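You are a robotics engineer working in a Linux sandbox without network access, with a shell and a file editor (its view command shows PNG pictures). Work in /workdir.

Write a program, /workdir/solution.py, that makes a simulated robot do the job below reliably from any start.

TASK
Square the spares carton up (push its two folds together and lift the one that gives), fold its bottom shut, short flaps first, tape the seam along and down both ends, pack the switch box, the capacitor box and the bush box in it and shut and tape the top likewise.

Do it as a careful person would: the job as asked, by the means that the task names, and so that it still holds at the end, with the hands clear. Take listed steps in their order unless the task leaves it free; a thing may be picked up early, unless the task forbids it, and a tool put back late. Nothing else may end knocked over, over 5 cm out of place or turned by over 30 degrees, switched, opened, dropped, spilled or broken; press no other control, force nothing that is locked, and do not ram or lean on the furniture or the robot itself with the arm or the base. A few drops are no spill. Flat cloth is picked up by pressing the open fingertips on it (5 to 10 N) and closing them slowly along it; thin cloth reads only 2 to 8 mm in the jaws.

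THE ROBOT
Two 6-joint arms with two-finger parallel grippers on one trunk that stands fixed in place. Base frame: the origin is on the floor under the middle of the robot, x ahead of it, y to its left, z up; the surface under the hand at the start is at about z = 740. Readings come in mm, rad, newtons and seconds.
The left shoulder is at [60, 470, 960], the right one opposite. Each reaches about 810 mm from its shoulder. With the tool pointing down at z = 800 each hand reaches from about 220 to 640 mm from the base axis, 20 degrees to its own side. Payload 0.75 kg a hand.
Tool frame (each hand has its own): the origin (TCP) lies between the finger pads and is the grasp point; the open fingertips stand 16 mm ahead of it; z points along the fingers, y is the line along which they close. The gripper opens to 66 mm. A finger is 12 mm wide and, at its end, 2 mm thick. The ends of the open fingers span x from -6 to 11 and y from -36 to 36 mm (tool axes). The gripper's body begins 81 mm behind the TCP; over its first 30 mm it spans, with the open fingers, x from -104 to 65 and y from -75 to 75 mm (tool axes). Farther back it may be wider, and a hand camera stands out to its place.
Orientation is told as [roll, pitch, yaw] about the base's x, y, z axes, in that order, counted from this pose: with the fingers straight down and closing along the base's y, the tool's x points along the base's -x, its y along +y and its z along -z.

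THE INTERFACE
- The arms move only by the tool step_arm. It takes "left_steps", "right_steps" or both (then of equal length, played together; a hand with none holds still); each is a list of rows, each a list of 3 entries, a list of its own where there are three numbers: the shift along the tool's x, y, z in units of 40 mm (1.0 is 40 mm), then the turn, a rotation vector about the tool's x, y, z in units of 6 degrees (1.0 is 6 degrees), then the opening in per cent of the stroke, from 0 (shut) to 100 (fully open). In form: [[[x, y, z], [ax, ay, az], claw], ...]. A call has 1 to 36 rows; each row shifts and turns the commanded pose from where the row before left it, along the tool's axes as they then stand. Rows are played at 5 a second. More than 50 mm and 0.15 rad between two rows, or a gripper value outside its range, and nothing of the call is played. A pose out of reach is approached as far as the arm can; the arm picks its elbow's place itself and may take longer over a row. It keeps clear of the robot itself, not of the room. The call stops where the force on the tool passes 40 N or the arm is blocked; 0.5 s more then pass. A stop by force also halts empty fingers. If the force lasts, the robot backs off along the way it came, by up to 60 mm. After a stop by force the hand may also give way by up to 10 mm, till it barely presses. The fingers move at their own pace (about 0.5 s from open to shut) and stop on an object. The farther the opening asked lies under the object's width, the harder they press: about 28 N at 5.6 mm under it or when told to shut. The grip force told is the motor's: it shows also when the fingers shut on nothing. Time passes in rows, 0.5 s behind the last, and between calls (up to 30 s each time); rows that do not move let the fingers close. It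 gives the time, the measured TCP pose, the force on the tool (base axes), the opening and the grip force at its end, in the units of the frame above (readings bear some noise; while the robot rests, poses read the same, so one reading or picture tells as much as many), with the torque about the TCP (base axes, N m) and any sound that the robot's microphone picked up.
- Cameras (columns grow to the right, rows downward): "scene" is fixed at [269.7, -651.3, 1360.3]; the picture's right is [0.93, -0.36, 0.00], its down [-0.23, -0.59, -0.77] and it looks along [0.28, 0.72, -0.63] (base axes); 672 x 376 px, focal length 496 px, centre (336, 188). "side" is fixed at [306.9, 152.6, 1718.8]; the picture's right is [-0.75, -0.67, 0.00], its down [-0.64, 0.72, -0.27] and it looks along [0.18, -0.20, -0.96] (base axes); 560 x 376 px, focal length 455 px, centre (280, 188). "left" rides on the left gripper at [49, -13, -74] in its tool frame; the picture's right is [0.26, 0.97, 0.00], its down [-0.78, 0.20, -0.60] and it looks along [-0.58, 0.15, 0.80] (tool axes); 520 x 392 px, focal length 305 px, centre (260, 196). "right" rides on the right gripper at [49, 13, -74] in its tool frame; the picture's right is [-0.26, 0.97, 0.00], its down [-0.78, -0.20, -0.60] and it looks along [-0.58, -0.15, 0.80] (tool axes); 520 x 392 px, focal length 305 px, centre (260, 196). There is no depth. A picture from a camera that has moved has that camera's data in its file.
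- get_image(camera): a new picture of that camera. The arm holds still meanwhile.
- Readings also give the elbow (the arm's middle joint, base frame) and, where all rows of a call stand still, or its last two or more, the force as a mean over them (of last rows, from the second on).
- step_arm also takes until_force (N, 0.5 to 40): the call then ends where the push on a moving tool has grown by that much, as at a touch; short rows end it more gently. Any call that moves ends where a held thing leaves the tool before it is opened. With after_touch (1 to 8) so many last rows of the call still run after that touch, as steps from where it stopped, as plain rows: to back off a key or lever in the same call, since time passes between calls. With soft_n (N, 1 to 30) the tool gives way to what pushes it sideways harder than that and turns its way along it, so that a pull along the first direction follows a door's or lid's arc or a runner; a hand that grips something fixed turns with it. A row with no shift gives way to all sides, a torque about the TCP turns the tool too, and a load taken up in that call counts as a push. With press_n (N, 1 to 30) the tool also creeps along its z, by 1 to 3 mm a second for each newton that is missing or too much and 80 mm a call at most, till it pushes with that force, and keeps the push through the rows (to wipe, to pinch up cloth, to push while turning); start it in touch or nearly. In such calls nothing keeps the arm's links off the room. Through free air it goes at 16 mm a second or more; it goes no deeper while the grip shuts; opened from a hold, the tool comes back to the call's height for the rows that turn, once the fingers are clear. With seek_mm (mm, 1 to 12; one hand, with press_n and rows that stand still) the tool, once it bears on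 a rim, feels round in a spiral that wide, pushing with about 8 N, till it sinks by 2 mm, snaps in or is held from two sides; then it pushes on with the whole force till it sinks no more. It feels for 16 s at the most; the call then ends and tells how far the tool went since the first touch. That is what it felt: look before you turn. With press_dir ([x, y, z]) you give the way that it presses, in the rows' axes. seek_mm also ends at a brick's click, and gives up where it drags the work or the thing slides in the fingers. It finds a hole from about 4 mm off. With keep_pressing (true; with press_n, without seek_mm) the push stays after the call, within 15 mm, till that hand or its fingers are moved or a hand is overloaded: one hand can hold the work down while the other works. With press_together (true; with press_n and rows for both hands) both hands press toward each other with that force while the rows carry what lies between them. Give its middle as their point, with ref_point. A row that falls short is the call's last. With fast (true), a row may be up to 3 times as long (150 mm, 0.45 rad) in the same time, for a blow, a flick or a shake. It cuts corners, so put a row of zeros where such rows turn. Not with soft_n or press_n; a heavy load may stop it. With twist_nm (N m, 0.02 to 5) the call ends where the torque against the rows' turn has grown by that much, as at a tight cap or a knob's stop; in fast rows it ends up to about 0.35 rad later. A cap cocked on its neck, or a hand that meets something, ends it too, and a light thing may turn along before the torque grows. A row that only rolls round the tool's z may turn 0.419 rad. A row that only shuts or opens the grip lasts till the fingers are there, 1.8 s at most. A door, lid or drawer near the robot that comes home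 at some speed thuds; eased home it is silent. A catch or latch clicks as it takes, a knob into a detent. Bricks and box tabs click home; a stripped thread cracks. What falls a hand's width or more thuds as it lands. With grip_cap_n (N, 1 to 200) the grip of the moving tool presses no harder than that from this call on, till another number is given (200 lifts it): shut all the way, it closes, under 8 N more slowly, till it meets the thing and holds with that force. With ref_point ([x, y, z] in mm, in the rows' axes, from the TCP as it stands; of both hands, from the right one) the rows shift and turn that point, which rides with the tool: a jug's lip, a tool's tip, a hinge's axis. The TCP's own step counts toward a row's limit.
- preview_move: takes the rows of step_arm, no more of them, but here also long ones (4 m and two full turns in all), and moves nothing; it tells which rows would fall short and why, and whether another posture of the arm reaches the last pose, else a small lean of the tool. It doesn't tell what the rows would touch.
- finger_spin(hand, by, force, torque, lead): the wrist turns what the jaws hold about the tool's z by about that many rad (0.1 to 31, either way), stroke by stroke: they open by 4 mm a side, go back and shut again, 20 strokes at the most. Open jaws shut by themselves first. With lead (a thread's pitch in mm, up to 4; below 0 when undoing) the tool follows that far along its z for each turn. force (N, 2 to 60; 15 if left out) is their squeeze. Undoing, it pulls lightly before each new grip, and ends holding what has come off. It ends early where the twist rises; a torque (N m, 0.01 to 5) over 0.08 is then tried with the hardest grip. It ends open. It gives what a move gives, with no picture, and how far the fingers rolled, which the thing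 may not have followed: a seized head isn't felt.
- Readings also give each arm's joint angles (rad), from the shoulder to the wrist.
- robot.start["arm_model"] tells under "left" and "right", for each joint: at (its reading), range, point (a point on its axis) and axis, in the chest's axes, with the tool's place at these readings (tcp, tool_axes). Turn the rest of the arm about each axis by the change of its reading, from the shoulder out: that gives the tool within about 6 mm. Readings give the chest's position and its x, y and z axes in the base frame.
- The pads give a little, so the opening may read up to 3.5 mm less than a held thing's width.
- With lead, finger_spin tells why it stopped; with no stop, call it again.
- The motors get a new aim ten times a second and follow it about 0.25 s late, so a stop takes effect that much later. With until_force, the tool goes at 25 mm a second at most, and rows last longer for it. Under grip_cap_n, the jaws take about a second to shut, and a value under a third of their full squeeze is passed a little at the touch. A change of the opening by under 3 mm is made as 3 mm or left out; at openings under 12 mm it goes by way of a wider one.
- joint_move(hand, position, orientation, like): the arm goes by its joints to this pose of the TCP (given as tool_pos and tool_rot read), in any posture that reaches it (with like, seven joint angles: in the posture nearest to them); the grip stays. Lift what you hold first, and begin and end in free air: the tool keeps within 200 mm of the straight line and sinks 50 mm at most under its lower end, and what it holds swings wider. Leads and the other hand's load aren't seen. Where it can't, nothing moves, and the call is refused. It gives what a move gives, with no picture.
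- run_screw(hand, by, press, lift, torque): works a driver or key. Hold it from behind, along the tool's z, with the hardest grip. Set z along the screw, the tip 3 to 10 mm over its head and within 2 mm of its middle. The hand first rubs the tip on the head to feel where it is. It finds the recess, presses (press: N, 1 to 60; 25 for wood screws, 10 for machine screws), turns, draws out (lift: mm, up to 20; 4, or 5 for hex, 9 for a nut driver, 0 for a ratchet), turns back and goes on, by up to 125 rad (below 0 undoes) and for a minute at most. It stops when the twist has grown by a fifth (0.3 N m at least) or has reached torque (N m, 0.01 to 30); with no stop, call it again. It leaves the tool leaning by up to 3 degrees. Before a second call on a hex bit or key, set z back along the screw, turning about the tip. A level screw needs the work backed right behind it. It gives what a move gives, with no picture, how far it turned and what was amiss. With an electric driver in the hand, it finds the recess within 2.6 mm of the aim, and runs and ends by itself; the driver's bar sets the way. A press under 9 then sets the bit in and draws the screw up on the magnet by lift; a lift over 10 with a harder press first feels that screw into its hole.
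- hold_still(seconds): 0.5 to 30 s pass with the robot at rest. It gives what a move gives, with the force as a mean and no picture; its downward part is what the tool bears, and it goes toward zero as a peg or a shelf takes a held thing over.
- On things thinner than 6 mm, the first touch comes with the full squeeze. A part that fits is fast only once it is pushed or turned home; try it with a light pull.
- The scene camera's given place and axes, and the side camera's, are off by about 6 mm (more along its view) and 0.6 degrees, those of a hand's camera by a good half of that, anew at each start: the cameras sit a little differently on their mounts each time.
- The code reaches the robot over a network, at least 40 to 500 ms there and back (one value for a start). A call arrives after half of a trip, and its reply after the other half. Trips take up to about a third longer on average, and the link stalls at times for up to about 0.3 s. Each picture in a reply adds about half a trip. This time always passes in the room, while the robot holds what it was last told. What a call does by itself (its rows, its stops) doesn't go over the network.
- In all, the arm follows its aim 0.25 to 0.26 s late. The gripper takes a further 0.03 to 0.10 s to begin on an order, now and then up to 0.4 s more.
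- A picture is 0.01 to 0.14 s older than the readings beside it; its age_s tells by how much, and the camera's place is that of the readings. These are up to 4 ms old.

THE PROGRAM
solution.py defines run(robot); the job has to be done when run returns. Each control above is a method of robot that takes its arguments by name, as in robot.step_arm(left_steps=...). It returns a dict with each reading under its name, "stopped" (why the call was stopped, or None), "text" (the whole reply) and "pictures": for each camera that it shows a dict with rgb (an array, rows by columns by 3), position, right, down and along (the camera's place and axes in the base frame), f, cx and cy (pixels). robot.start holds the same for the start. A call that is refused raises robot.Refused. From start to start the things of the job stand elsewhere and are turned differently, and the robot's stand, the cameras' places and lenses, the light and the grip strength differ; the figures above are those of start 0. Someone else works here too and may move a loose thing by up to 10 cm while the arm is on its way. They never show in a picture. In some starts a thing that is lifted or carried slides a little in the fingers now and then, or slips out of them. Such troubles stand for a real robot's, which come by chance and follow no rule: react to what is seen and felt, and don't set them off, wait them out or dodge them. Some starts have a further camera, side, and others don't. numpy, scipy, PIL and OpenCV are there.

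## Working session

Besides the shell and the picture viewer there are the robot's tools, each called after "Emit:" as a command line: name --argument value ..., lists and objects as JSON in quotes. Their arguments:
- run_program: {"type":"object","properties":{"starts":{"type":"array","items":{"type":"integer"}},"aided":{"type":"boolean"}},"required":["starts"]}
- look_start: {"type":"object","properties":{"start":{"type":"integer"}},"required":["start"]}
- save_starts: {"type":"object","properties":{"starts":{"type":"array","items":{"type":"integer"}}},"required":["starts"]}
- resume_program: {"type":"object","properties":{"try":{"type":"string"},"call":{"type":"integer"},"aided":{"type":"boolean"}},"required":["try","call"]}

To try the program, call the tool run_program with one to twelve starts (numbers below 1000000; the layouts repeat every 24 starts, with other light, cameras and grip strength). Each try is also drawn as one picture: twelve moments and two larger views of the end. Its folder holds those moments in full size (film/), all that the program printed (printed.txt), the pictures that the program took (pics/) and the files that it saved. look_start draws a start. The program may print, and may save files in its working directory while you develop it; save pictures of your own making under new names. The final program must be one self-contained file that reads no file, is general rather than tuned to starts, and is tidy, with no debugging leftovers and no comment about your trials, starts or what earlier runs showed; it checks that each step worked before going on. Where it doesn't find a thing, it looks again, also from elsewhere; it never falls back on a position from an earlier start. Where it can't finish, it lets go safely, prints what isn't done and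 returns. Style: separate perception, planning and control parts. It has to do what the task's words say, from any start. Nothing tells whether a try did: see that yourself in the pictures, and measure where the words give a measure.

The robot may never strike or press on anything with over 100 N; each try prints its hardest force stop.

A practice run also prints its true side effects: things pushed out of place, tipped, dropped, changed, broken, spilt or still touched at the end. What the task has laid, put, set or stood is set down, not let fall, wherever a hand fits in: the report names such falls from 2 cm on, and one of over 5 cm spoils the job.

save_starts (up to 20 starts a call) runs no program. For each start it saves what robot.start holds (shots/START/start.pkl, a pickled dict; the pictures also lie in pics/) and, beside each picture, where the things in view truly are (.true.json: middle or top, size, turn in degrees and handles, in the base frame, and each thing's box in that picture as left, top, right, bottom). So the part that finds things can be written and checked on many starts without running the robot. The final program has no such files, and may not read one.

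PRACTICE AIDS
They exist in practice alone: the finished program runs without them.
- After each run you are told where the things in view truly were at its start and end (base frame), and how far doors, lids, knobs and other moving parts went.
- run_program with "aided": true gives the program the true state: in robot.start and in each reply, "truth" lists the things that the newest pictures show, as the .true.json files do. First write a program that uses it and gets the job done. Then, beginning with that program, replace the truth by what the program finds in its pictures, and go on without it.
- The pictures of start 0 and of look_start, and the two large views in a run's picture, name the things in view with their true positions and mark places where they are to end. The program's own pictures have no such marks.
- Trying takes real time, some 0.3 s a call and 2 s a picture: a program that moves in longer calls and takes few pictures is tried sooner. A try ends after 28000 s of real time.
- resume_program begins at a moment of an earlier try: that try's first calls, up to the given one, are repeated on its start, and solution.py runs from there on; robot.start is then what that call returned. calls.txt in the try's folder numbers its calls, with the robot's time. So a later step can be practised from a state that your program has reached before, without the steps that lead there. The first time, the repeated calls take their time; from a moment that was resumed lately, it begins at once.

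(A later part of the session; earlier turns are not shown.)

```bash
cd /workdir; cat src/p9_job.py; cat src/p9b_run.py
```

```text
# ---------------------------------------------------------------------------
# Control: the pieces of work.
# ---------------------------------------------------------------------------

class Worker:
    def __init__(self, control, scene):
        self.control, self.scene = control, scene
        self.move, self.swing, self.carried = control.move, control.swing, None

    def withdraw(self):
        """Takes the hands off the work after a mishap, and sets down what they still carry."""
        def eased(hand):
            return Goal(hand.p, hand.R, hand.gap if hand.load.weight else min(hand.opening + 12, FULL_GAP))

        def retreat(hand):
            heights = (10, np.clip(960 - hand.p[2], 70, 170)) if hand.p[2] < 1020 else (5,)
            return [Goal(hand.p - 15 * hand.R[:, 2] + height * Z, hand.R) for height in heights]

        hands = self.control.hands
        if not 17 < hands["right"].opening < 30:
            self.scene.hold(None)
        if self.carried and abs(hands["left"].opening - self.carried.size[1] + 1.5) > 4:
            self.carry(None)
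        for _ in range(3):
            with suppress(Mishap):
                self.move({name: eased(hand) for name, hand in hands.items()}, rest=3)
                self.move({name: retreat(hand) for name, hand in hands.items()}, 12)
                break
        if self.scene.held:
            self.return_gun()
        if self.carried:
            self.return_box()

    # Squaring up

    def drag_flat(self, place):
        hands = partial(on_flat, self.scene.flat, place)
        self.swing(path(hands(0, 70), hands(0, 12), hands(1, 12)))
        self.move(hands(0, 40))
        self.scene.confirm_flat()
        self.move(hands(0, 32))
        self.move(hands(0, 12, 9), 6, rest=2)
        self.move(path(*[hands(share, 12, 9) for share in np.linspace(0, 1, 5)]), 10)
        self.move(hands(1, 60))

    def open_flat(self):
        """Pushes the folds together, lifts the right one, and follows it up as the carton gives."""
        def folds(left, right, rise, *rest):
            return at_folds(flat.middle + left * along + Z, flat.middle - right * along + rise * Z, *rest)

        def opened(shear, force=3):
            share = np.interp(shear, (45, 85), (0, 1))
            left = (1 - share) * (flat.middle + 185 * along) + share * (place + 113 * Y) + 8 * Z
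            right = left + vec(0, -229 - 150 * cos(shear), 150 * sin(shear) - 16)
            return at_folds(left, right, force, np.interp(shear, (45, 85), (28, 36)) * vec(1, 0) + (0, -8), 0)

        flat, place = self.scene.flat, opening_place(self.scene)
        along = turn(Z, flat.yaw) @ Y
        high = {name: goal._replace(p=goal.p + 60 * Z) for name, goal in folds(198, 198, 2, 0, (16, 12), 0).items()}
        self.swing(path(high, opened(88)))
        self.scene.confirm_flat()
        self.scene.expect(*[Carton(*place[:2], 0, True, False, shear) for shear in (38, 26, 50, 14)])
        self.move(folds(197, 197, 2, 0, (16, 12)), 10)
        self.move(path(folds(186, 186, 2, 2, (18, 14)), folds(187, 187, 2, 9, (18, 14))), 3, rest=2)
        self.move(path(folds(187, 185, 38, 10, (22, 11)), folds(187, 185, 38, 12, (29, 5))), 5, 3)
        if self.span() < 364:
            raise Mishap("the fingers lost the folds")
        self.move(folds(187, 185, 38, 21, (29, 5)), 6, 3, rest=4)
        for force, *leans in ((19, 30, 3), (22, 30, 3), (22, 30, -4), (23, 34, -10), (23, 34, 8), (23, 25, 0)):
            self.move(folds(187, 179, 72, force, leans), 7, 3, rest=2)
            if self.span() < 365:
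                break
        else:
            self.move(path(folds(187, 185, 38, 9, (22, 11)), folds(187, 187, 3, 8, (18, 14))), 5, 3)
            raise Mishap("the folds did not give")
        self.move(path(*[opened(shear) for shear in (45, 60, 75, 90)]), 10, 4)
        self.control.wait(3)
        left = opened(90, 0)["left"]
        rights = [at_tip(place + vec(0, -116 - 150 * cos(shear), 150 * sin(shear) - 8), leaning(-1, -4))
                  for shear in (70, 50, 36)]
        self.move({"right": rights + [rights[-1]._replace(p=rights[-1].p + vec(0, -15, 15)),
                                      rights[-1]._replace(p=rights[-1].p + vec(0, 0, 100))],
                   "left": [left] * 3 + [left._replace(p=left.p + vec(0, 25, 20)),
                                         left._replace(p=left.p + vec(0, 35, 90))]}, 15)
        self.scene.done()

    def span(self):
        return np.linalg.norm(self.control.left.tip - self.control.right.tip)

    def crease_walls(self):
        """Folds the walls as far past square as they go, from where they spring back to square."""
        def corner(*how):
            return {"right": over_corner(carton, *how)}

        carton = self.scene.carton
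        start = carton.shear
        self.swing({"right": [over_corner(carton, start, off=15, up=55), over_corner(carton, 136)],
                    "left": [at_left_fold(carton, 35, 50), at_left_fold(carton)]})
        self.scene.confirm_carton()
        self.scene.expect(*[carton.but(shear=shear) for shear in (89, 75, 60)])
        self.move({"right": over_corner(carton, start, off=15, up=2),
                   "left": at_left_fold(carton, 12, 0, 1)}, 10)
        self.move(corner(start, 3) | {"left": at_left_fold(carton, 0, 0, 2)}, 6)
        self.move(path(*[corner(*how) for how in ((45, 4, 1), (58, 4, 1), (70, 5, 2), (85, 6, 4), (95, 6, 8),
                                                  (102, 4, 17)) if how[0] > start]), 8, rest=2)
        self.move({"left": [at_left_fold(carton, 35, 35), at_left_fold(carton, 140, 150, 0, 30)]})
        self.move(path(corner(110, 3, 17), corner(120, 2, 16), corner(130, 1, 16), corner(137, 1, 16)), 8)
        self.control.wait(4)
        self.move(path(corner(120, 0, 4), corner(100, 0, 2), corner(90, 0, 0, 15), corner(90, 0, 0, 15, 70)), 10)
        self.scene.done()

    # Turning the carton

    def stand_up(self):
        """Pinches both short flaps of the lying carton and sets it on its other end."""
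        def tipped(share):
            centre = carton.centre + (goal.centre - carton.centre) * share
            centre[2] = TABLE + 22 + max(78 * cos(90 * share) + height * sin(90 * share), 93 + (height - 78) * share)
            return by_short_flaps(centre, carton.yaw + (goal.yaw - carton.yaw) * share, 90 * share, 0, force=0.6)

        def lying(gap, back=0, up=0):
            return by_short_flaps(carton.centre + up * Z, carton.yaw, 0, gap, back)

        def standing(gap, up=0):
            return by_short_flaps(goal.centre + up * Z, goal.yaw, 90, gap)

        carton = self.scene.carton
        goal, height = Carton(*FOLDING_POSE, False, carton.closed), Carton.standing_height(carton.closed)
        arc = [tipped(share) for share in np.linspace(0, 1, 7)]
        self.swing(path(lying(50, 65, 90), lying(50, 65), lying(50), *arc, standing(0)))
        self.move(lying(50, 65))
        self.scene.confirm_carton()
        self.scene.expect(goal)
        self.move(lying(50), 15)
        self.move(lying(0), rest=3)
        self.move(path(*arc), 20, 5)
        self.move(standing(0, -2), 7)
        self.move(standing(40), rest=2)
        self.move(standing(40, 68))
        self.scene.done()

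    def lay_down(self):
        """Takes the standing carton between the fingertips and lays it over with its upper end away."""
        def tipped(share):
            centre = carton.centre + (end - carton.centre) * share
            centre[2] = TABLE + 22 + max(123 * cos(90 * share) + 78 * sin(90 * share), 125 - 38 * share)
            return by_end_walls(centre, carton.yaw * (1 - share), 90 * share, 11)

        def standing(force, off=0, up=0):
            return by_end_walls(carton.centre + up * Z, carton.yaw, 0, force, off)

        def lying(force, off=0, up=0, back=0):
            return by_end_walls(end + up * Z - back * X, 0, 90, force, off)

        carton, end = self.scene.carton, LYING_PLACE + 78.5 * Z
        arc = [tipped(share) for share in np.linspace(0, 1, 7)]
        self.swing(path(standing(0, 40, 25), standing(0), *arc, lying(0), lying(0, 40, 70)))
        self.scene.confirm_carton()
        self.scene.expect(Carton(*LYING_PLACE[:2], 0, True, True))
        self.move(standing(0, 15))
        self.move(path(standing(1), standing(11)), 6, rest=2)
        self.move(arc[0], 10)
        self.move(path(*arc[1:], lying(11, 0, 10)), 15)
        self.move(lying(11, 0, -2), 5)
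        self.move(path(lying(0, 15), lying(0, 40, 70), lying(0, 30, 150, 40)), 12)
        self.scene.done()

    def slide(self, pose):
        start = self.scene.carton
        stations = [start.but(x=x, y=y, yaw=yaw) for x, y, yaw in np.linspace((start.x, start.y, start.yaw), pose, 7)]
        carrying = [at_end_edges(station, 7) for station in stations]
        self.swing(path(at_end_edges(start, 0, 14, 52), *carrying, at_end_edges(stations[-1], 0, 14, 50)))
        self.scene.confirm_carton()
        self.scene.expect(stations[-1])
        self.move(at_end_edges(start, 0, 13), 15)
        self.move(path(at_end_edges(start, 1), carrying[0]), 5)
        self.move(path(*carrying[1:]), 10, 4)
        self.move(path(at_end_edges(stations[-1], 0, 12), at_end_edges(stations[-1], 0, 14, 50)), 12)
        self.scene.done()

    # Flaps

    def approach_flaps(self, goals, flaps):
        self.swing(path(*goals))
        self.scene.confirm_carton()
        self.scene.expect(self.scene.carton.but(flaps=flaps))
        self.move(goals[1])

    def spread(self, long):
        carton = self.scene.carton
        goals = spreading(carton, long)
        self.approach_flaps(goals, (*carton.flaps[:2], -53, -53) if long else (-53, -53, *carton.flaps[2:]))
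        self.move(path(*goals[2:]), 10)
        self.control.wait(3)
        self.control.lift(100)
        self.scene.done()

    def fold_shorts(self):
        goals = folding_shorts(self.scene.carton)
        self.approach_flaps(goals, (81, 81, *self.scene.carton.flaps[2:]))
        self.move(path(*goals[2:]), 10)
        self.control.wait(8)
        self.move(path(*[{name: Goal(goal.p, goal.R) for name, goal in goals[i].items()} for i in (-3, -5, -6)]), 15)
        self.control.lift(70)
        self.scene.done()

    def fold_longs(self):
        """Both long flaps in and down. If one is in already, its hand goes first and holds the carton."""
        def hands(*stations, sides=(1, -1)):
            return {name: [at_long_flap(carton, side, *station) for station in stations]
                    for name, side in SIDES if side in sides}

        carton = self.scene.carton
        goals, closing = behind_longs(carton), ((45, 53, 3), (60, 53, 5), (75, 53, 7), (92, 50, 9))
        arc = [both(lambda side: at_long_flap(carton, side, angle, 56, 0)) for angle in (20, 50, 92)]
        self.swing(path(*goals, *arc))
        self.scene.confirm_carton()
        self.scene.expect(*[carton.but(flaps=(87, 87, *longs)) for longs in ((52, 52), (52, 0), (0, 52))])
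        self.move(path(*goals[1:]), 10)
        if max(carton.flaps[2:]) > 35:
            for side in (1, -1) if carton.flaps[2] > carton.flaps[3] else (-1, 1):
                self.move(hands((0, 58, 1), (25, 56, 2), *closing, sides=[side]), 8)
        else:
            self.move(hands((0, 58, 3), (14, 58, 6)), 10)
            self.pass_short_flaps(hands)
            self.move(hands(*closing), 8)
        self.control.wait(8)
        self.control.lift(90)
        self.scene.done()

    def pass_short_flaps(self, hands):
        """The long flaps catch on the edges of the short ones, and creep past them under a steady push."""
        def reached():
            left, right = self.control.left.tip - carton.top, self.control.right.tip - carton.top
            return bearing((left[2] + right[2], 2 * Carton.HALF_SHORT + 4 - (left - right) @ carton.v))

        carton, force = self.scene.carton, 8
        for _ in range(20):
            if (angle := reached()) > 30:
                return
            self.move(hands((angle + 6, 57, force)), 5, rest=7)
            force = min(force + (reached() < angle + 1.5), 14)
        raise Mishap("the long flaps are caught on the short ones")

    # Tape

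    def free_gun(self):
        """Cloth that is caught under the roller would come along, so it is held down and the gun pushed out of it."""
        def hand(*how):
            return {"right": behind_roller(self.scene.gun, lean, *how)}

        lean = lean_behind_roller(self.control.right, self.scene.gun)
        self.swing(path(hand(FULL_GAP, 130, 0, 85), hand(6, 0), hand(FULL_GAP, 0)))
        self.scene.confirm_gun()
        self.move(path(hand(6, 70), hand(6, 25)), 14)
        self.move(path(hand(6, 10), hand(6, 0, 2), hand(6, 0, 15)), 5, rest=2)
        gaps = np.arange(13, min(self.scene.snag + 56, FULL_GAP), 3.3)
        self.move(path(*[hand(gap, 0, 15) for gap in np.repeat(gaps, 2)]), rest=5)
        self.move(path(hand(gaps[-4], 0, 6), hand(gaps[-4], 15), hand(gaps[-4], 80)), 10)
        self.scene.look_for_gun()

    def shift_gun(self):
        """Slides the lying gun to where the hand has room to lift it."""
        def hand(gun, up, gap):
            return {"right": Goal(gun.at(Gun.GRIP) + up * Z, axes(-Z, x=-gun.frame[:, 0]), gap)}

        goal = self.scene.gun.handy()
        self.swing(path(hand(self.scene.gun, 60, 50), hand(self.scene.gun, 0, 50), hand(goal, 0, 0)))
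        self.scene.confirm_gun()
        self.move(path(hand(self.scene.gun, 35, 50), hand(self.scene.gun, 0, 50)), 10)
        self.move(hand(self.scene.gun, 0, 0), rest=3, grip_cap_n=200)
        self.move(hand(goal, 0, 0), 6, 3, rest=2)
        self.scene.gun = goal
        self.move(hand(goal, 0, 50), rest=2)
        self.move(hand(goal, 60, 50))

    def tape(self):
        self.take_gun()
        self.lay_tape()
        self.return_gun()

    def take_gun(self):
        """Grips the handle lightly and raises it until it rests against the hand, then grips hard."""
        def hand(*how):
            return {"right": over_handle(self.scene.gun, roll, *how)}

        roll = handle_roll(self.control.right, self.scene.gun)
        self.swing(path(hand(45, 10, 50), hand(0, 0, 50), hand(45, 14, 0), hand(95, 26, 0)))
        self.scene.confirm_gun()
        self.move(path(hand(35, 8, 50), hand(0, 0, 50)), 10)
        self.move(hand(0, 0, 0), rest=5, grip_cap_n=10)
        self.scene.hold(gun_in_hand(50))
        with suppress(Slip):
            self.move(path(hand(25, 6, 0), hand(45, 14, 0)), 8, rest=2)
        self.move(hand(45, 14, 0), rest=2, grip_cap_n=200)
        self.scene.hold(gun_in_hand(42))
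        if not 17 < self.control.right.opening < 25:
            raise Mishap("the handle is not square in the jaws")
        self.move(hand(95, 26, 0), 14)

    def return_gun(self):
        def hand(up, pitch, gap):
            return {"right": over_handle(self.scene.gun, roll, up, pitch, gap)}

        self.scene.gun = self.scene.gun_place
        roll = handle_roll(self.control.right, self.scene.gun)
        self.swing(path(hand(95, 26, 0), hand(0, 0, 0)), 25, 5)
        self.move(hand(35, 12, 0), 20)
        self.move(path(hand(17, 6, 0), hand(0, 0, 0)), 7)
        self.scene.hold(None)
        self.move(hand(0, 0, 50), rest=2)
        self.move(hand(50, 10, 50))

    def lay_tape(self):
        """One strip: up the right end wall, along the seam, down the left end wall, and cut off."""
        def roll(*stations, step=6):
            goals = [rolling(carton, self.scene.held, *station) for station in stations]
            self.move({"right": [goal._replace(p=goal.p + trim) for goal in goals]}, step, 4)
            miss = self.scene.held.moved(*goals[-1][:2]).origin - self.scene.held.moved(right.p, right.R).origin
            trim[:] += 0.7 * (carton.v * (miss @ carton.v) if trim.any() else miss)

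        def left(place, *stations, step=20):
            self.move({"left": [place(carton, *station) for station in stations]}, step)

        carton, right, trim = self.scene.carton, self.control.right, np.zeros(3)
        self.swing({"left": [on_long_flaps(carton, 70, 85), on_long_flaps(carton, 70, 0)]})
        self.scene.confirm_carton()
        left(on_long_flaps, (70, 42), (70, 15, 8), (70, 2, 14), step=8)
        self.scene.expect(carton.but(flaps=(90,) * 4))
        self.scene.done()
        self.swing({"right": [rolling(carton, self.scene.held, *station) for station in (
            (-180, 20, 0), (-125, -55, -8), (-125, 14, 0), (20, 14, 20), (125, 12, 55), (125, -60, 62),
            (132, -60, 33))]}, 25, 5)
        roll((-160, -56, 0), step=18)
        self.scene.measure_grip()
        for force in (6.5, 8.5, 10.5):
            roll((-133, -58, 0), (-125, -58, 0, force))
            self.control.heard = ""
            roll((-125, -20, 0, force, 1))
            if "rip" in self.control.heard:
                break
            roll((-135, -20, 0))
        else:
            raise Mishap("the tape does not take")
        roll((-125, 2, 0, force, 1), (-125, 12, 0, 3, 1), (-122, 22, 0), (-99, 22, 0))
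        roll((-97, 13.5, 0, 1, -7))
        roll((-70, 13.5, 0, 1, -7), (-30, 13.5, 3, 1, -7), (0, 13.5, 5, 1, -7), step=9)
        left(on_long_flaps, (70, 5), (110, 60), (170, 80), step=15)
        self.swing({"left": [beside_seam(carton, 100, 55), beside_seam(carton, 0, 1)]})
        roll((40, 13.5, 22, 1, -6), (80, 13.5, 42, 1, -6), step=10)
        left(beside_seam, (50, 45), (0, 20), (0, 2, 12))
        roll((116, 13.5, 54, 1, -6))
        roll((122, 14, 55), (142, 10, 55), (142, -15, 55))
        left(beside_seam, (0, 2, 13, 5))
        for force in (7, 9, 11):
            self.control.heard = ""
            roll((129, -13, 55), (125, -13, 55, -force))
            roll((125, -63, 55, -force, -1))
            roll((125, -50, 53, -force))
            if "rip" in self.control.heard:
                break
        roll((128, -48, 33, -4.5))
        roll((130, -40, 24, -4.5))
        roll((155, -44, 28), (165, 50, 25), (120, 130, 15), step=15)
        left(beside_seam, (0, 30), (100, 70))
        roll((0, 110, 0), step=25)

    # Packing

    def pack(self, kind):
        def placing(*how):
            return {"left": in_carton(self.scene.carton, kind, *how)}

        def picking(*how):
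            return {"left": above_box(self.scene.boxes[kind], *how)}

        self.swing(path(picking(130, FULL_GAP), picking(0, FULL_GAP), picking(170, FULL_GAP), placing(175), placing(0))
                   | {"right": RIGHT_ASIDE})
        self.move(picking(68, FULL_GAP, 25))
        self.scene.confirm_box(kind)
        gap = jaw_gap(self.scene.boxes[kind], self.scene.boxes.values())
        self.move(path(picking(55, gap), picking(0, gap)), 11)
        if self.control.left.p[2] > picking(0, gap)["left"].p[2] + 7:
            raise Mishap("a finger has landed on a box")
        self.move(picking(0, kind.size[1] - 8), rest=3)
        if abs(self.control.left.opening - kind.size[1] + 1.5) > 4:
            raise Mishap(f"the {kind.name} is not square in the jaws")
        self.carry(kind)
        self.move(path(picking(170, None), placing(175), placing(30)))
        self.move(placing(0), 8)
        self.carry(None)
        self.move(placing(0, kind.size[1] + 7), rest=2)
        self.move(placing(170))
        self.scene.confirm_packed(kind)

    def carry(self, kind):
        self.carried, self.control.left.load = kind, Load([(0, 0, 15, 42)], 0.8) if kind else Load()

    def return_box(self):
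        def over(height, gap=None):
            return {"left": above_box(box, height, gap)}

        box = self.scene.boxes[self.carried]
        self.move(path(over(170), over(25)))
        self.move(over(0), 8)
        self.carry(None)
        self.move(over(0, FULL_GAP), rest=2)
        self.move(over(130))
# ---------------------------------------------------------------------------
# The job: look, choose the step that the carton's state calls for, do it, look again.
# ---------------------------------------------------------------------------

TRIES = 8


def next_step(scene, worker):
    """The name of what is to be done next and the work that does it, or None when all is done."""
    carton = scene.carton
    if scene.flat:
        place = flat_place(scene)
        if scene.flat.offset(place, 0) > 18:
            return "draw the flat carton near", partial(worker.drag_flat, place)
        return "open the carton", worker.open_flat
    if carton.lying:
        if carton.shear < 85:
            return "square the carton", worker.crease_walls
        pose = np.clip((carton.x, carton.y, carton.yaw), *LYING_RANGE)
        if carton.offset(*pose) > 25:
            return "bring the carton into reach", partial(worker.slide, pose)
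        return "stand the carton up", worker.stand_up
    if scene.taped:
        if carton.closed:
            return None
        if carton.offset(*TIPPING_POSE) > 25:
            return "turn the carton to face the robot", partial(worker.slide, TIPPING_POSE)
        return "lay the carton over", worker.lay_down
    if carton.closed and scene.boxes:
        if max(carton.flaps[2:]) > -35:
            return "spread the long flaps", partial(worker.spread, True)
        if max(carton.flaps[:2]) > -35:
            return "spread the short flaps", partial(worker.spread, False)
        kind = next(iter(scene.boxes))
        return "pack the " + kind.name, partial(worker.pack, kind)
    if max(carton.flaps[2:]) < 25 and min(carton.flaps[:2]) < 74:
        return "fold the short flaps", worker.fold_shorts
    if min(carton.flaps[2:]) < 40:
        return "fold the long flaps", worker.fold_longs
    if carton.offset(*TAPING_POSE) > 18:
        return "turn the carton for taping", partial(worker.slide, TAPING_POSE)
    if scene.snag > -7:
        return "free the tape gun from the cloth", worker.free_gun
    if scene.gun.offset(scene.gun.handy()) > 16:
        return "bring the tape gun into reach", worker.shift_gun
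    return "tape the seam", worker.tape


def left_undone(scene):
    carton, undone = scene.carton, []
    if not carton or carton.shear < 80:
        undone.append("squaring the carton")
    if not (carton and (carton.closed or scene.taped)):
        undone.append("shutting and taping the bottom")
    undone += [f"packing the {kind.name}" for kind in BOXES if kind not in [box.kind for box in scene.packed]]
    if not (carton and carton.closed and scene.taped):
        undone.append("shutting and taping the top")
    return undone


def work_through(scene, worker):
    tries = Counter()
    while step := next_step(scene, worker):
        name, work = step
        key = name, bool(scene.carton and scene.carton.closed)
        tries[key] += 1
        if tries[key] > TRIES:
            raise Trouble(f"could not {name}")
        print(name)
        try:
            work()
        except Mishap as mishap:
            print("  cut short:", mishap)
            worker.withdraw()
        scene.look()


def run(robot):
    control = Control(robot)
    scene = Scene(control, Eyes(control, robot.start["pictures"]))
    worker = Worker(control, scene)
    control.obstacles = scene.obstacles
    try:
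        scene.survey()
        work_through(scene, worker)
        print("done")
    except (Trouble, robot.Refused) as trouble:
        print(f"stopped: {trouble}. Not done: {'; '.join(left_undone(scene))}")
        with suppress(Trouble, robot.Refused):
            worker.withdraw()
```

```bash
cd /workdir; cat src/p6_things.py; cat src/p7_eyes.py
```

```text
# ---------------------------------------------------------------------------
# Perception: the boxes and the tape gun.
# ---------------------------------------------------------------------------

Kind = namedtuple("Kind", "name size hues saturation")
BOXES = (Kind("switch box", (80, 46, 36), (95, 175), 0.3), Kind("capacitor box", (70, 42, 34), (200, 245), 0.45),
         Kind("bush box", (60, 40, 30), (37, 62), 0.55))
TRAY = Kind("tray", (270, 130, 12), None, None)


class Box:
    """A small box that stands upright: the middle of its labelled top, and the bearing of its long side."""

    LABEL_SHARES = [[0.87], [0.68]]

    def __init__(self, kind, top, yaw, likeness=1.0):
        self.kind, self.top, self.yaw, self.likeness = kind, top, yaw, likeness

    @classmethod
    def tray_under(cls, boxes):
        places = np.array([box.top[:2] for box in boxes])
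        row = np.linalg.svd(places - places.mean(axis=0))[2][0]
        return cls(TRAY, vec(*places.mean(axis=0), TABLE + TRAY.size[2]), bearing(row))

    def block(self):
        return Block(self.top - self.kind.size[2] / 2 * Z, turn(Z, self.yaw), vec(*self.kind.size) / 2 + 3)

    def edges(self, eye):
        sides = (turn(Z, self.yaw) * self.kind.size * (1, 1, -1)).T
        corner, faces, (long, short) = self.top - (sides[0] + sides[1]) / 2, [], sides[:2] * self.LABEL_SHARES
        segments = [(self.top + (sense * b - a) / 2, a) for a, b in ((long, short), (short, long)) for sense in (1, -1)]
        for run, a, b in (np.roll(sides, i, axis=0) for i in range(3)):
            segments += [(corner + start, run) for start in (0, a, b, a + b)]
            faces += [(corner + start, a, b) for start in (0, run)]
        points, tangents = outline(np.array(segments), 5)
        return points, tangents, unhidden(points, eye, np.array(faces))

    @classmethod
    def find(cls, kind, views, around, reach):
        """The box of that kind that stands at the level of `around`, within reach of it."""
        def silhouette(view):
            mask = np.uint8(view.coloured(kind.hues, kind.saturation))
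            mask = cv2.morphologyEx(mask, cv2.MORPH_CLOSE, np.ones((3, 3)))
            for contour in cv2.findContours(mask, cv2.RETR_EXTERNAL, cv2.CHAIN_APPROX_SIMPLE)[0]:
                cv2.fillConvexPoly(mask, cv2.convexHull(contour), 1)
            return mask

        def made(values):
            return cls(kind, values[:3], values[3])

        (length, width, height), (x, y) = kind.size, grid(66, 48)
        marks = (np.abs(x) < length / 2 + 3) & (np.abs(y) < width / 2 + 3)
        place, _, alike = best_match(views, silhouette, marks, around + height / 2 * Z, reach, range(0, 180, 15), 3)
        rough = placings([cls(kind, place + height / 2 * Z, yaw) for yaw in range(0, 180, 8)], views, 24, 2.5, 3)
        boxes = [fitted(made, np.r_[box.top + shift, box.yaw], (8, 8, 1.5, 10), views, (3, 2, 2))
                 for box, shift in rough]
        box = max(boxes, key=lambda found: merit(found, views, 1.5))
        box.likeness = min(likeness(box, views), alike / 2)
        return box


class Gun:
    """The tape gun. Its origin is the roller's middle; x runs from the handle to it, z along it, y to the blade."""

    ROLL, HANDLE = vec(-105, 60, 0), vec(-233, 33.5, 0)
    GRIP, MASS_CENTRE = vec(-187, 33.5, -8), vec(-115, 40, 0)
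    LYING_HEIGHT, WEIGHT, GIVE = TABLE + 29, 3.8, 0.0053
    BALLS = ((ROLL, 60), (vec(-20, 10, 0), 38), (vec(-60, 15, 0), 35), (vec(-235, 33, 0), 24), (vec(-280, 33, 0), 24))

    def __init__(self, origin, frame, likeness=1.0):
        self.origin, self.frame, self.likeness = origin, frame, likeness

    @property
    def yaw(self):
        return bearing(self.frame[:, 0])

    def at(self, points):
        return self.origin + points @ self.frame.T

    def moved(self, p, R):
        """This gun, given in the axes of a hand that is at this pose, in the base's."""
        return Gun(p + R @ self.origin, R @ self.frame, self.likeness)

    def within(self, p, R):
        """This gun in the axes of a hand that is at this pose."""
        return Gun(R.T @ (self.origin - p), R.T @ self.frame, self.likeness)

    def pried(self, push, sense=1):
        """The gun as it yields in the jaws to its weight and the roller's push; with sense -1, before it does."""
        grip, axis = self.at(self.GRIP), self.frame[:, 2]
        torque = np.cross(push, self.origin - grip) + np.cross(self.WEIGHT * Z, self.at(self.MASS_CENTRE) - grip)
        R = turn(axis, sense * self.GIVE * (torque @ axis))
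        return Gun(grip + R @ (self.origin - grip), R @ self.frame, self.likeness)

    def handy(self, back=0):
        """The lying gun drawn back by that much, but pointing ahead and not too near the robot to be lifted."""
        (x, y, z), frame = self.at(self.GRIP - back * X), turn(Z, np.clip(self.yaw, -12, 12))
        return Gun(vec(max(x, 372), y, z) - frame @ self.GRIP, frame)

    def offset(self, other):
        """How far its grip is from the other's, with a degree of turn counted as a millimetre."""
        return np.linalg.norm(self.at(self.GRIP) - other.at(self.GRIP)) + angle_between(self.frame, other.frame)

    def block(self):
        return Block(self.at(vec(-141, 50.5, 0)), self.frame, vec(154, 63, 29))

    def load(self):
        return Load([(*self.at(centre), radius) for centre, radius in self.BALLS], self.WEIGHT,
                    self.at(self.MASS_CENTRE), self.origin)

    def edges(self, eye):
        """The rims of the roll, its hub and the roller, and the outlines of the roll and the rounded handle."""
        eye, parts = (eye - self.origin) @ self.frame, []
        for centre, radius, face, count in ((self.ROLL, 53.8, 24, 48), (self.ROLL, 53.8, -24, 48),
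                                            (self.ROLL, 37.6, 24.4, 36), (np.zeros(3), 12, 24, 8)):
            angles = np.arange(count) * 360 / count
            out = np.column_stack([cos(angles), sin(angles), np.zeros(count)])
            points = centre + radius * out + face * Z
            facing = (0 < face < eye[2]) | (((eye - points) * out).sum(axis=1) > 0) & (radius > 50)
            parts.append((points, np.cross(Z, out), facing))
        for centre, half, rounding, run, count in ((self.ROLL, vec(0, 0, 22), 53.8, Z, 7),
                                                   (self.HANDLE, vec(54, 4.8, 10.9), 5.7, X, 24)):
            for sense in (1, -1):
                middle = centre
                for _ in range(3):
                    sight = (eye - middle) * (1 - run)
                    slant = np.clip(rounding / np.linalg.norm(sight), 0, 1)
                    out = slant * unit(sight) + sense * np.sqrt(1 - slant ** 2) * unit(np.cross(run, sight))
                    middle = centre + np.sign(out) * half * (1 - run)
                points = middle + rounding * out + np.linspace(-1, 1, count)[:, None] * half * run
                parts.append((points, np.tile(run, (count, 1)), np.ones(count, bool)))
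        points, tangents, facing = map(np.concatenate, zip(*parts))
        return self.at(points), tangents @ self.frame.T, facing

    def fitted(self, views, doubts, slacks):
        """Doubts: of the shifts along its axes, and of its turns about them at the grip."""
        def made(values):
            frame = self.frame @ from_rotvec(np.radians(values[3:]))
            return Gun(self.at(self.GRIP + values[:3]) - frame @ self.GRIP, frame)

        gun = fitted(made, np.zeros(6), doubts, views, slacks)
        gun.likeness = likeness(gun, views)
        return gun

    def depth_in_cloth(self, views):
        """How far the lying gun's roller stands inside the outline of any cloth on the table; below 0 it is outside."""
        corner = vec(*self.origin[:2] - 80, TABLE + 2)
        cloth = sum(view.mapped(np.float32(view.coloured((70, 320), 0.25)), corner, X, Y, (160, 160))[0]
                    for view in views)
        spots = cv2.findNonZero(cv2.morphologyEx(np.uint8(cloth > 0.5), cv2.MORPH_OPEN, np.ones((9, 9))))
        return -80 if spots is None else cv2.pointPolygonTest(cv2.convexHull(spots), (80, 80), True)

    @classmethod
    def find(cls, views, around, reach, known=()):
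        """The gun that lies on the table, by its red hub and handle, or else about where it was known to lie."""
        def lying(hub, yaw, slacks):
            origin = vec(*hub[:2], cls.LYING_HEIGHT) - turn(Z, yaw) @ cls.ROLL
            return cls(origin, turn(Z, yaw)).fitted(views, (10, 10, 0, 0, 0, 5), slacks)

        def by_colour(some, saturation):
            hub, yaw, alike = best_match(some, lambda view: view.coloured((-20, 15), saturation), marks,
                                         vec(*around[:2], cls.LYING_HEIGHT + 20), reach, range(-180, 180, 4), 3)
            gun = lying(hub, yaw, (6, 4, 3, 2))
            return min(gun.likeness, alike / 2), gun

        x, y = grid(210, 62)
        marks = (np.hypot(x, y) < 37) | (x > -189) & (x < -67) & (np.abs(y + 26.5) < 12)
        alike, rough = max(by_colour(views, 0.4), by_colour(views, 0.24), by_colour(views[-1:], 0.4), key=itemgetter(0))
        guns = [lying(guess.at(cls.ROLL), guess.yaw + twist, (3, 2, 2))
                for guess in (rough, *known) for twist in range(-12, 13, 4)]
        gun = max(guns, key=lambda found: merit(found, views, 1.5))
        gun.likeness = min(gun.likeness, 1.3 * alike)
        return gun
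# ---------------------------------------------------------------------------
# Perception: where to look from, and what is known of the scene.
# ---------------------------------------------------------------------------

class Eyes:
    """Takes pictures from suitable places and keeps the calibration."""

    SURVEY = [(0.60, 0.71, 0.85, 0.70, 1.77, 0.62), (0.26, 0.34, 2.01, 1.62, 0.77, 1.71),
              (0.26, -0.04, 2.34, 1.09, 1.19, -0.36), (1.49, 0.11, 2.09, -0.96, 1.25, -0.25),
              (1.33, 0.10, 2.39, -2.22, 0.59, -1.78), (0.64, 0.72, 0.79, -0.06, 1.46, -2.56),
              (0.60, 0.74, 0.97, 0.12, 1.49, -1.69)]

    def __init__(self, control, pictures):
        self.control, self.calibration = control, None
        self.fixed = {name: vec(*pictures[name]["position"]) for name in pictures if name not in control.hands}

    def view(self, camera):
        view = View(camera, self.control.picture(camera), self.control.hands.get(camera))
        return view.correct(self.calibration.errors(camera)) if self.calibration else view

    def views(self, hands=("left", "right")):
        return [self.view(camera) for camera in (*self.fixed, *hands)]

    def viewpoints(self, hand, target, toward):
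        """Poses from which the hand sees the target, with their costs and the balls that cover the arm there.

        Those are cheap that look from `toward` and hide little from the fixed cameras."""
        spots = target + [(x, y, 0) for x in (-90, 0, 90) for y in (-130, 0, 130)]
        options = []
        for azimuth, (lean, distance) in product((0, 30, 55, -25, -45), ((0, 330), (15, 380), (28, 430))):
            R = turn(Z, hand.side * azimuth) @ leaning(hand.side, lean)
            p = target - R @ ((CAMERA_PLACE + distance * CAMERA_AIM) * (1, hand.side, 1))
            q = hand.arm.postures(p, R)[0]
            centres, radii = hand.balls(q)
            clearance = min((distance_to(block, centres) - radii).min() for block in self.control.obstacles())
            if hand.arm.room(q) < 0.1 or clearance < 20:
                continue
            cost = 0.001 * abs(azimuth - 20) + 0.004 * lean + 5 * toward @ R @ CAMERA_AIM
            for name, place in self.fixed.items():
                rays = (spots - place) / np.linalg.norm(spots - place, axis=1)[:, None]
                aside = np.linalg.norm(np.cross(rays[:, None], centres - place), axis=2) - radii
                cost += (1 if name == "scene" else 0.4) * (aside.min(axis=1) < 15).mean()
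            options.append((cost, Goal(p, R, FULL_GAP), centres, radii))
        if not options:
            raise Trouble("there is no place to look from")
        return sorted(options, key=lambda option: option[0])

    def look_at(self, target, choice=0, toward=np.zeros(3)):
        """With both hands; the left one is rather on the side of `toward`, the right one opposite."""
        def cost(pair):
            (cost_a, _, *balls_a), (cost_b, _, *balls_b) = pair
            return cost_a + cost_b + max(35 - apart(*balls_a, *balls_b), 0)

        options = [self.viewpoints(hand, target, hand.side * toward) for hand in self.control.hands.values()]
        pair = min(product(*[each[min(choice, len(each) // 2):] for each in options]), key=cost)
        self.control.swing({name: option[1] for name, option in zip(self.control.hands, pair)})
        return self.views()

    def look_down(self, targets):
        """Each of these hands from above at its own target."""
        self.control.swing({name: self.viewpoints(self.control.hands[name], target, Z)[0][1]
                            for name, target in targets.items()})
        return self.views(targets)

    def survey(self):
        """Calibrates arms and cameras on the table top. Gives the pictures that show its middle and its sides."""
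        views = []
        for joints in self.SURVEY:
            self.control.swing({name: Goal(*hand.arm.pose(vec(*joints)), FULL_GAP)
                                for name, hand in self.control.hands.items()}, rest=3)
            views += [self.view(name) for name in self.control.hands]
        sides = self.look_down({"left": vec(450, 270, TABLE), "right": vec(450, -350, TABLE)})
        middle = self.look_at(vec(430, -40, TABLE))
        calibration = Calibration(views + sides[-2:] + middle)
        calibration.solve(any_level, (20, 8, 3, 1.5, 1, 0.7))
        if calibration.solve(FlatCarton.find(views + middle).level, (1.5, 1, 0.7, 0.7)) > 1.5:
            raise Trouble("the pictures do not agree with each other")
        self.calibration = calibration
        for name, hand in self.control.hands.items():
            hand.calibrate(calibration.errors(name)[6:])
        return middle, [view.correct(calibration.errors(view.camera)) for view in sides]
```

```bash
cd /workdir; cat src/p3b_fit.py; cat tools/tapes.py; ls runs/088_start216/pics | tail -50; tail -30 runs/088_start216/calls.txt | cut -c1-200
```

```text
# ---------------------------------------------------------------------------
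# Perception: laying models over the pictures. A model's `edges(eye)` gives
# points on its edges, their directions there, and which of them face the eye.
# ---------------------------------------------------------------------------

def outline(segments, spacing):
    """Points along straight edges, each given by its start and its run, and the edges' directions there."""
    starts, runs = np.swapaxes(segments, 0, 1)
    lengths = np.linalg.norm(runs, axis=1)
    counts = np.maximum(lengths / spacing + 0.57, 1).astype(int)
    which = np.repeat(np.arange(len(counts)), counts)
    shares = (np.arange(len(which)) - (np.cumsum(counts) - counts)[which] + 0.5) / counts[which]
    return starts[which] + shares[:, None] * runs[which], (runs / lengths[:, None])[which]


def unhidden(points, eye, faces):
    """Which points are seen from `eye` past the faces, each given by a corner and its two sides."""
    corners, across, out = np.swapaxes(faces, 0, 1)
    inverse = np.linalg.inv(np.stack([across, out, np.cross(across, out)], axis=2))
    start = np.einsum("fij,nfj->nfi", inverse, points[:, None] - corners)
    step = np.einsum("fij,nj->nfi", inverse, (eye - points) / np.linalg.norm(eye - points, axis=1)[:, None])
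    distance = -start[..., 2] / (step[..., 2] + 1e-15)
    hit = start[..., :2] + distance[..., None] * step[..., :2]
    return ~((distance > 2.5) & (np.abs(hit - 0.5) < 0.5).all(axis=2)).any(axis=1)


def visible(thing, view):
    points, tangents, facing = thing.edges(view.place)
    return points[facing], tangents[facing]


def evidence(thing, views, slack):
    """The summed evidence for the thing's edges, and the number of points at which they should be seen."""
    edges = [(view, *visible(thing, view)) for view in views]
    return np.sum([(view.support(points, tangents, slack)[0], view.shows(points).sum())
                   for view, points, tangents in edges], axis=0)


def likeness(thing, views):
    found, expected = evidence(thing, views, 1.5)
    return found / (expected + 10)


def merit(thing, views, slack=3.5):
    """Compares shapes that differ: an edge that should be seen and isn't counts against one."""
    return evidence(thing, views, slack) @ (1, -0.11)


def placings(things, views, reach, slack, count):
    """The best few of these things, each with the level shift within `reach` that suits it."""
    steps = np.arange(-(reach // (1.4 * slack)), reach // (1.4 * slack) + 1) * 1.4 * slack
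    shifts = np.array([(x, y, 0) for x in steps for y in steps if np.hypot(x, y) < reach + slack])
    scores = np.array([sum(view.support(*(part[::2] for part in visible(thing, view)), slack, shifts)
                           for view in views) for thing in things])
    best = []
    for _ in range(count):
        i, j = np.unravel_index(scores.argmax(), scores.shape)
        best.append((things[i], shifts[j]))
        scores[:, np.linalg.norm(shifts - shifts[j], axis=1) < 3 * slack] = -np.inf
    return best


def fitted(make, start, doubts, views, slacks):
    """The thing, made from values near `start` by their doubts, whose edges lie on those in the pictures."""
    steps = np.diag(doubts)[np.array(doubts) > 0]
    change = np.zeros(len(steps))
    for slack in slacks:
        thing, *variants = (make(start + (change + step) @ steps) for step in 0.01 * np.eye(len(steps) + 1)[:, 1:])
        found = []
        for view in views:
            points, tangents, facing = thing.edges(view.place)
            normals, off, sure = view.nearest_edges(points, tangents, slack)
            slopes = [((view.project(variant.edges(view.place)[0]) - view.project(points)) * normals).sum(axis=1) / 0.01
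                      for variant in variants]
            found.append(np.column_stack([off, sure ** 2 * (1 if view.arm else 0.5), *slopes])[facing])
        (off, sure), J = np.split(np.vstack(found).T, [2])
        step = np.zeros(len(steps))
        for _ in range(5):
            weighted = J * sure / (1 + ((off - step @ J) / (0.6 * slack)) ** 2) / (4 + 2 * slack ** 2)
            step = np.linalg.solve(weighted @ J.T + np.eye(len(steps)), weighted @ off - change)
        change += step
    return make(start + change @ steps)


def best_match(views, image_of, marks, around, reach, yaws, step):
    """Lays the views on the level of `around` and slides the marks (a pixel a mm) over them: place, yaw, likeness."""
    half = int(reach + np.hypot(*marks.shape) / 2)
    steps, total, weights = np.arange(-half, half + 1, dtype=np.float32), 0, 0.02
    for view in views:
        image, seen = view.mapped(np.float32(image_of(view)), around - half * (X + Y), X, Y, (len(steps),) * 2)
        x, y, height = np.float32(view.place - around)
        weight = seen / (1 + ((steps - x) ** 2 + (steps[:, None] - y) ** 2) / height ** 2) ** 2
        total, weights = total + image * weight, weights + weight
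    marks, chart = (cv2.GaussianBlur(np.float32(image), (0, 0), step + 0.5) for image in (marks, total / weights))
    marks = cv2.resize(marks, None, fx=1 / step, fy=1 / step, interpolation=cv2.INTER_AREA)
    margin, best = reach // step, (around, 0, -1)
    size = np.array(marks.shape[::-1]) + 2 * margin
    for yaw in yaws:
        A = turn(Z, yaw)[:2, :2] * step
        window = cv2.warpAffine(chart, np.column_stack([A, half - A @ (size - 1) / 2]), size.tolist(),
                                flags=cv2.INTER_LINEAR | cv2.WARP_INVERSE_MAP)
        alike = np.minimum(cv2.matchTemplate(window, marks, cv2.TM_CCOEFF_NORMED),
                           cv2.matchTemplate(window, marks, cv2.TM_CCOEFF) * 4 / (marks.var() * marks.size))
        _, top, _, at = cv2.minMaxLoc(alike)
        if top > best[2]:
            best = (around + np.r_[A @ (np.array(at) - margin), 0], yaw, top)
    return best


def grid(half_x, half_y):
    return np.meshgrid(np.arange(2 * half_x) - half_x + 0.5, np.arange(2 * half_y) - half_y + 0.5)
"""unrolled tape from the looks after taping (pictures only): tapes.py RUN START..."""
import sys; sys.path.insert(0,'/workdir/dev')
from pv import *
import json
def view(f):
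    j=json.load(open(f)); j['rgb']=cv2.imread(f[:-5]+'.png')[...,::-1]; return View('c',j)
def align(v,c):
    """turn the camera about its place till the carton fits"""
    A0=v.axes.copy(); best=None
    for yaw in (-6,-3,0,3,6):
        for cc,sh in placings([c.but(yaw=c.yaw+yaw)],[v],35,4,2):
            k=cc.but(x=cc.x+sh[0],y=cc.y+sh[1])
            def made(val,k=k):
                o=k.but(x=val[0],y=val[1],yaw=val[2]); o.centre=o.centre+val[3]*Z; o.top=o.top+val[3]*Z; return o
            k=fitted(made,vec(k.x,k.y,k.yaw,0),[10,10,5,10],[v],(6,4,3,2,2)); m=merit(k,[v],2)
            if best is None or m>best[0]: best=(m,k)
    return best[1]
def wall(v,c,s):
    o=c.top+s*113*c.u-45*c.v+5*Z
    return v.mapped(v.rgb,o,c.v/1.4,-Z/1.4,(126,130))[0]
rows=[]
for st in sys.argv[2:]:
    D=f'/workdir/runs/{sys.argv[1]}_start{st}/pics/'; G=[]
    for f in sorted(glob.glob(D+'*_scene.json'))[1:]:
        n=int(f.split('/')[-1][:3]); g={'scene':f,'n':n}
        for k in (1,2,3):
            for c in ('side','left','right'):
                if glob.glob(D+f'{n+k:03d}_{c}.json'): g.setdefault(c,D+f'{n+k:03d}_{c}.json')
        if 'left' in g and 'right' in g: G.append(g)
    gaps=[(b['n']-a['n'],i+1) for i,(a,b) in enumerate(zip(G,G[1:])) if 150<b['n']<G[-1]['n']-150]; first=G[max(gaps)[1]]
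    row=[]
    for g,closed in ((first,False),(G[-1],True)):
        c=Carton(*TAPING_POSE,False,closed,90,(90,)*4); V={k:view(g[k]) for k in ('scene','left','right')}; C={k:align(v,c) for k,v in V.items()}
        for s in (1,-1):
            k=max(V,key=lambda k:unit(V[k].place-c.top-s*113*c.u+30*Z)@(s*c.u)); im=wall(V[k],C[k],s)
            im=np.clip(im*(150/np.median(im[30:,:,0])),0,255).astype(np.uint8).copy()
            for d in (0,20,40,60): cv2.line(im,(0,int((d+5)*1.4)),(12,int((d+5)*1.4)),(0,255,255),1)
            row.append(lab(im,f"{st} {'LR'[s<0]}"))
        c=C['left']; im=V['left'].mapped(V['left'].rgb,c.top+2*Z+125*c.u+65*c.v,-c.u,-c.v,(250,130))[0]; row.append(lab(im.copy(),f"{'top' if closed else 'bottom'} {g['n']}"))
    rows.append(np.hstack(row))
cv2.imwrite('/tmp/m.png',np.vstack(rows)[...,::-1])
354_right.json
354_right.png
357_left.json
357_left.png
364_scene.json
364_scene.png
365_side.json
365_side.png
366_left.json
366_left.png
370_scene.json
370_scene.png
371_side.json
371_side.png
372_left.json
372_left.png
373_right.json
373_right.png
376_left.json
376_left.png
378_scene.json
378_scene.png
379_side.json
379_side.png
380_left.json
380_left.png
382_scene.json
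382_scene.png
383_side.json
383_side.png
384_left.json
384_left.png
386_scene.json
386_scene.png
387_side.json
387_side.png
388_left.json
388_left.png
390_scene.json
390_scene.png
391_side.json
391_side.png
392_left.json
392_left.png
394_scene.json
394_scene.png
395_side.json
395_side.png
396_left.json
396_left.png
340 821.1 s step_arm
341 821.4 s get_image
342 822.0 s get_image
343 822.5 s get_image
344 823.1 s get_image
345 832.4 s step_arm
346 834.0 s step_arm
347 834.4 s get_image
348 842.0 s step_arm
349 842.3 s get_image
350 842.9 s get_image
351 843.4 s get_image
352 848.3 s step_arm
353 848.6 s get_image
354 849.2 s get_image
355 849.8 s get_image
356 854.8 s step_arm
357 855.2 s get_image
358 855.7 s get_image
359 856.2 s get_image
360 859.8 s step_arm
361 860.1 s get_image
362 860.7 s get_image
363 861.3 s get_image
364 865.6 s step_arm
365 866.0 s get_image
366 866.5 s get_image
367 867.1 s get_image
368 870.4 s step_arm
369 872.9 s step_arm
```

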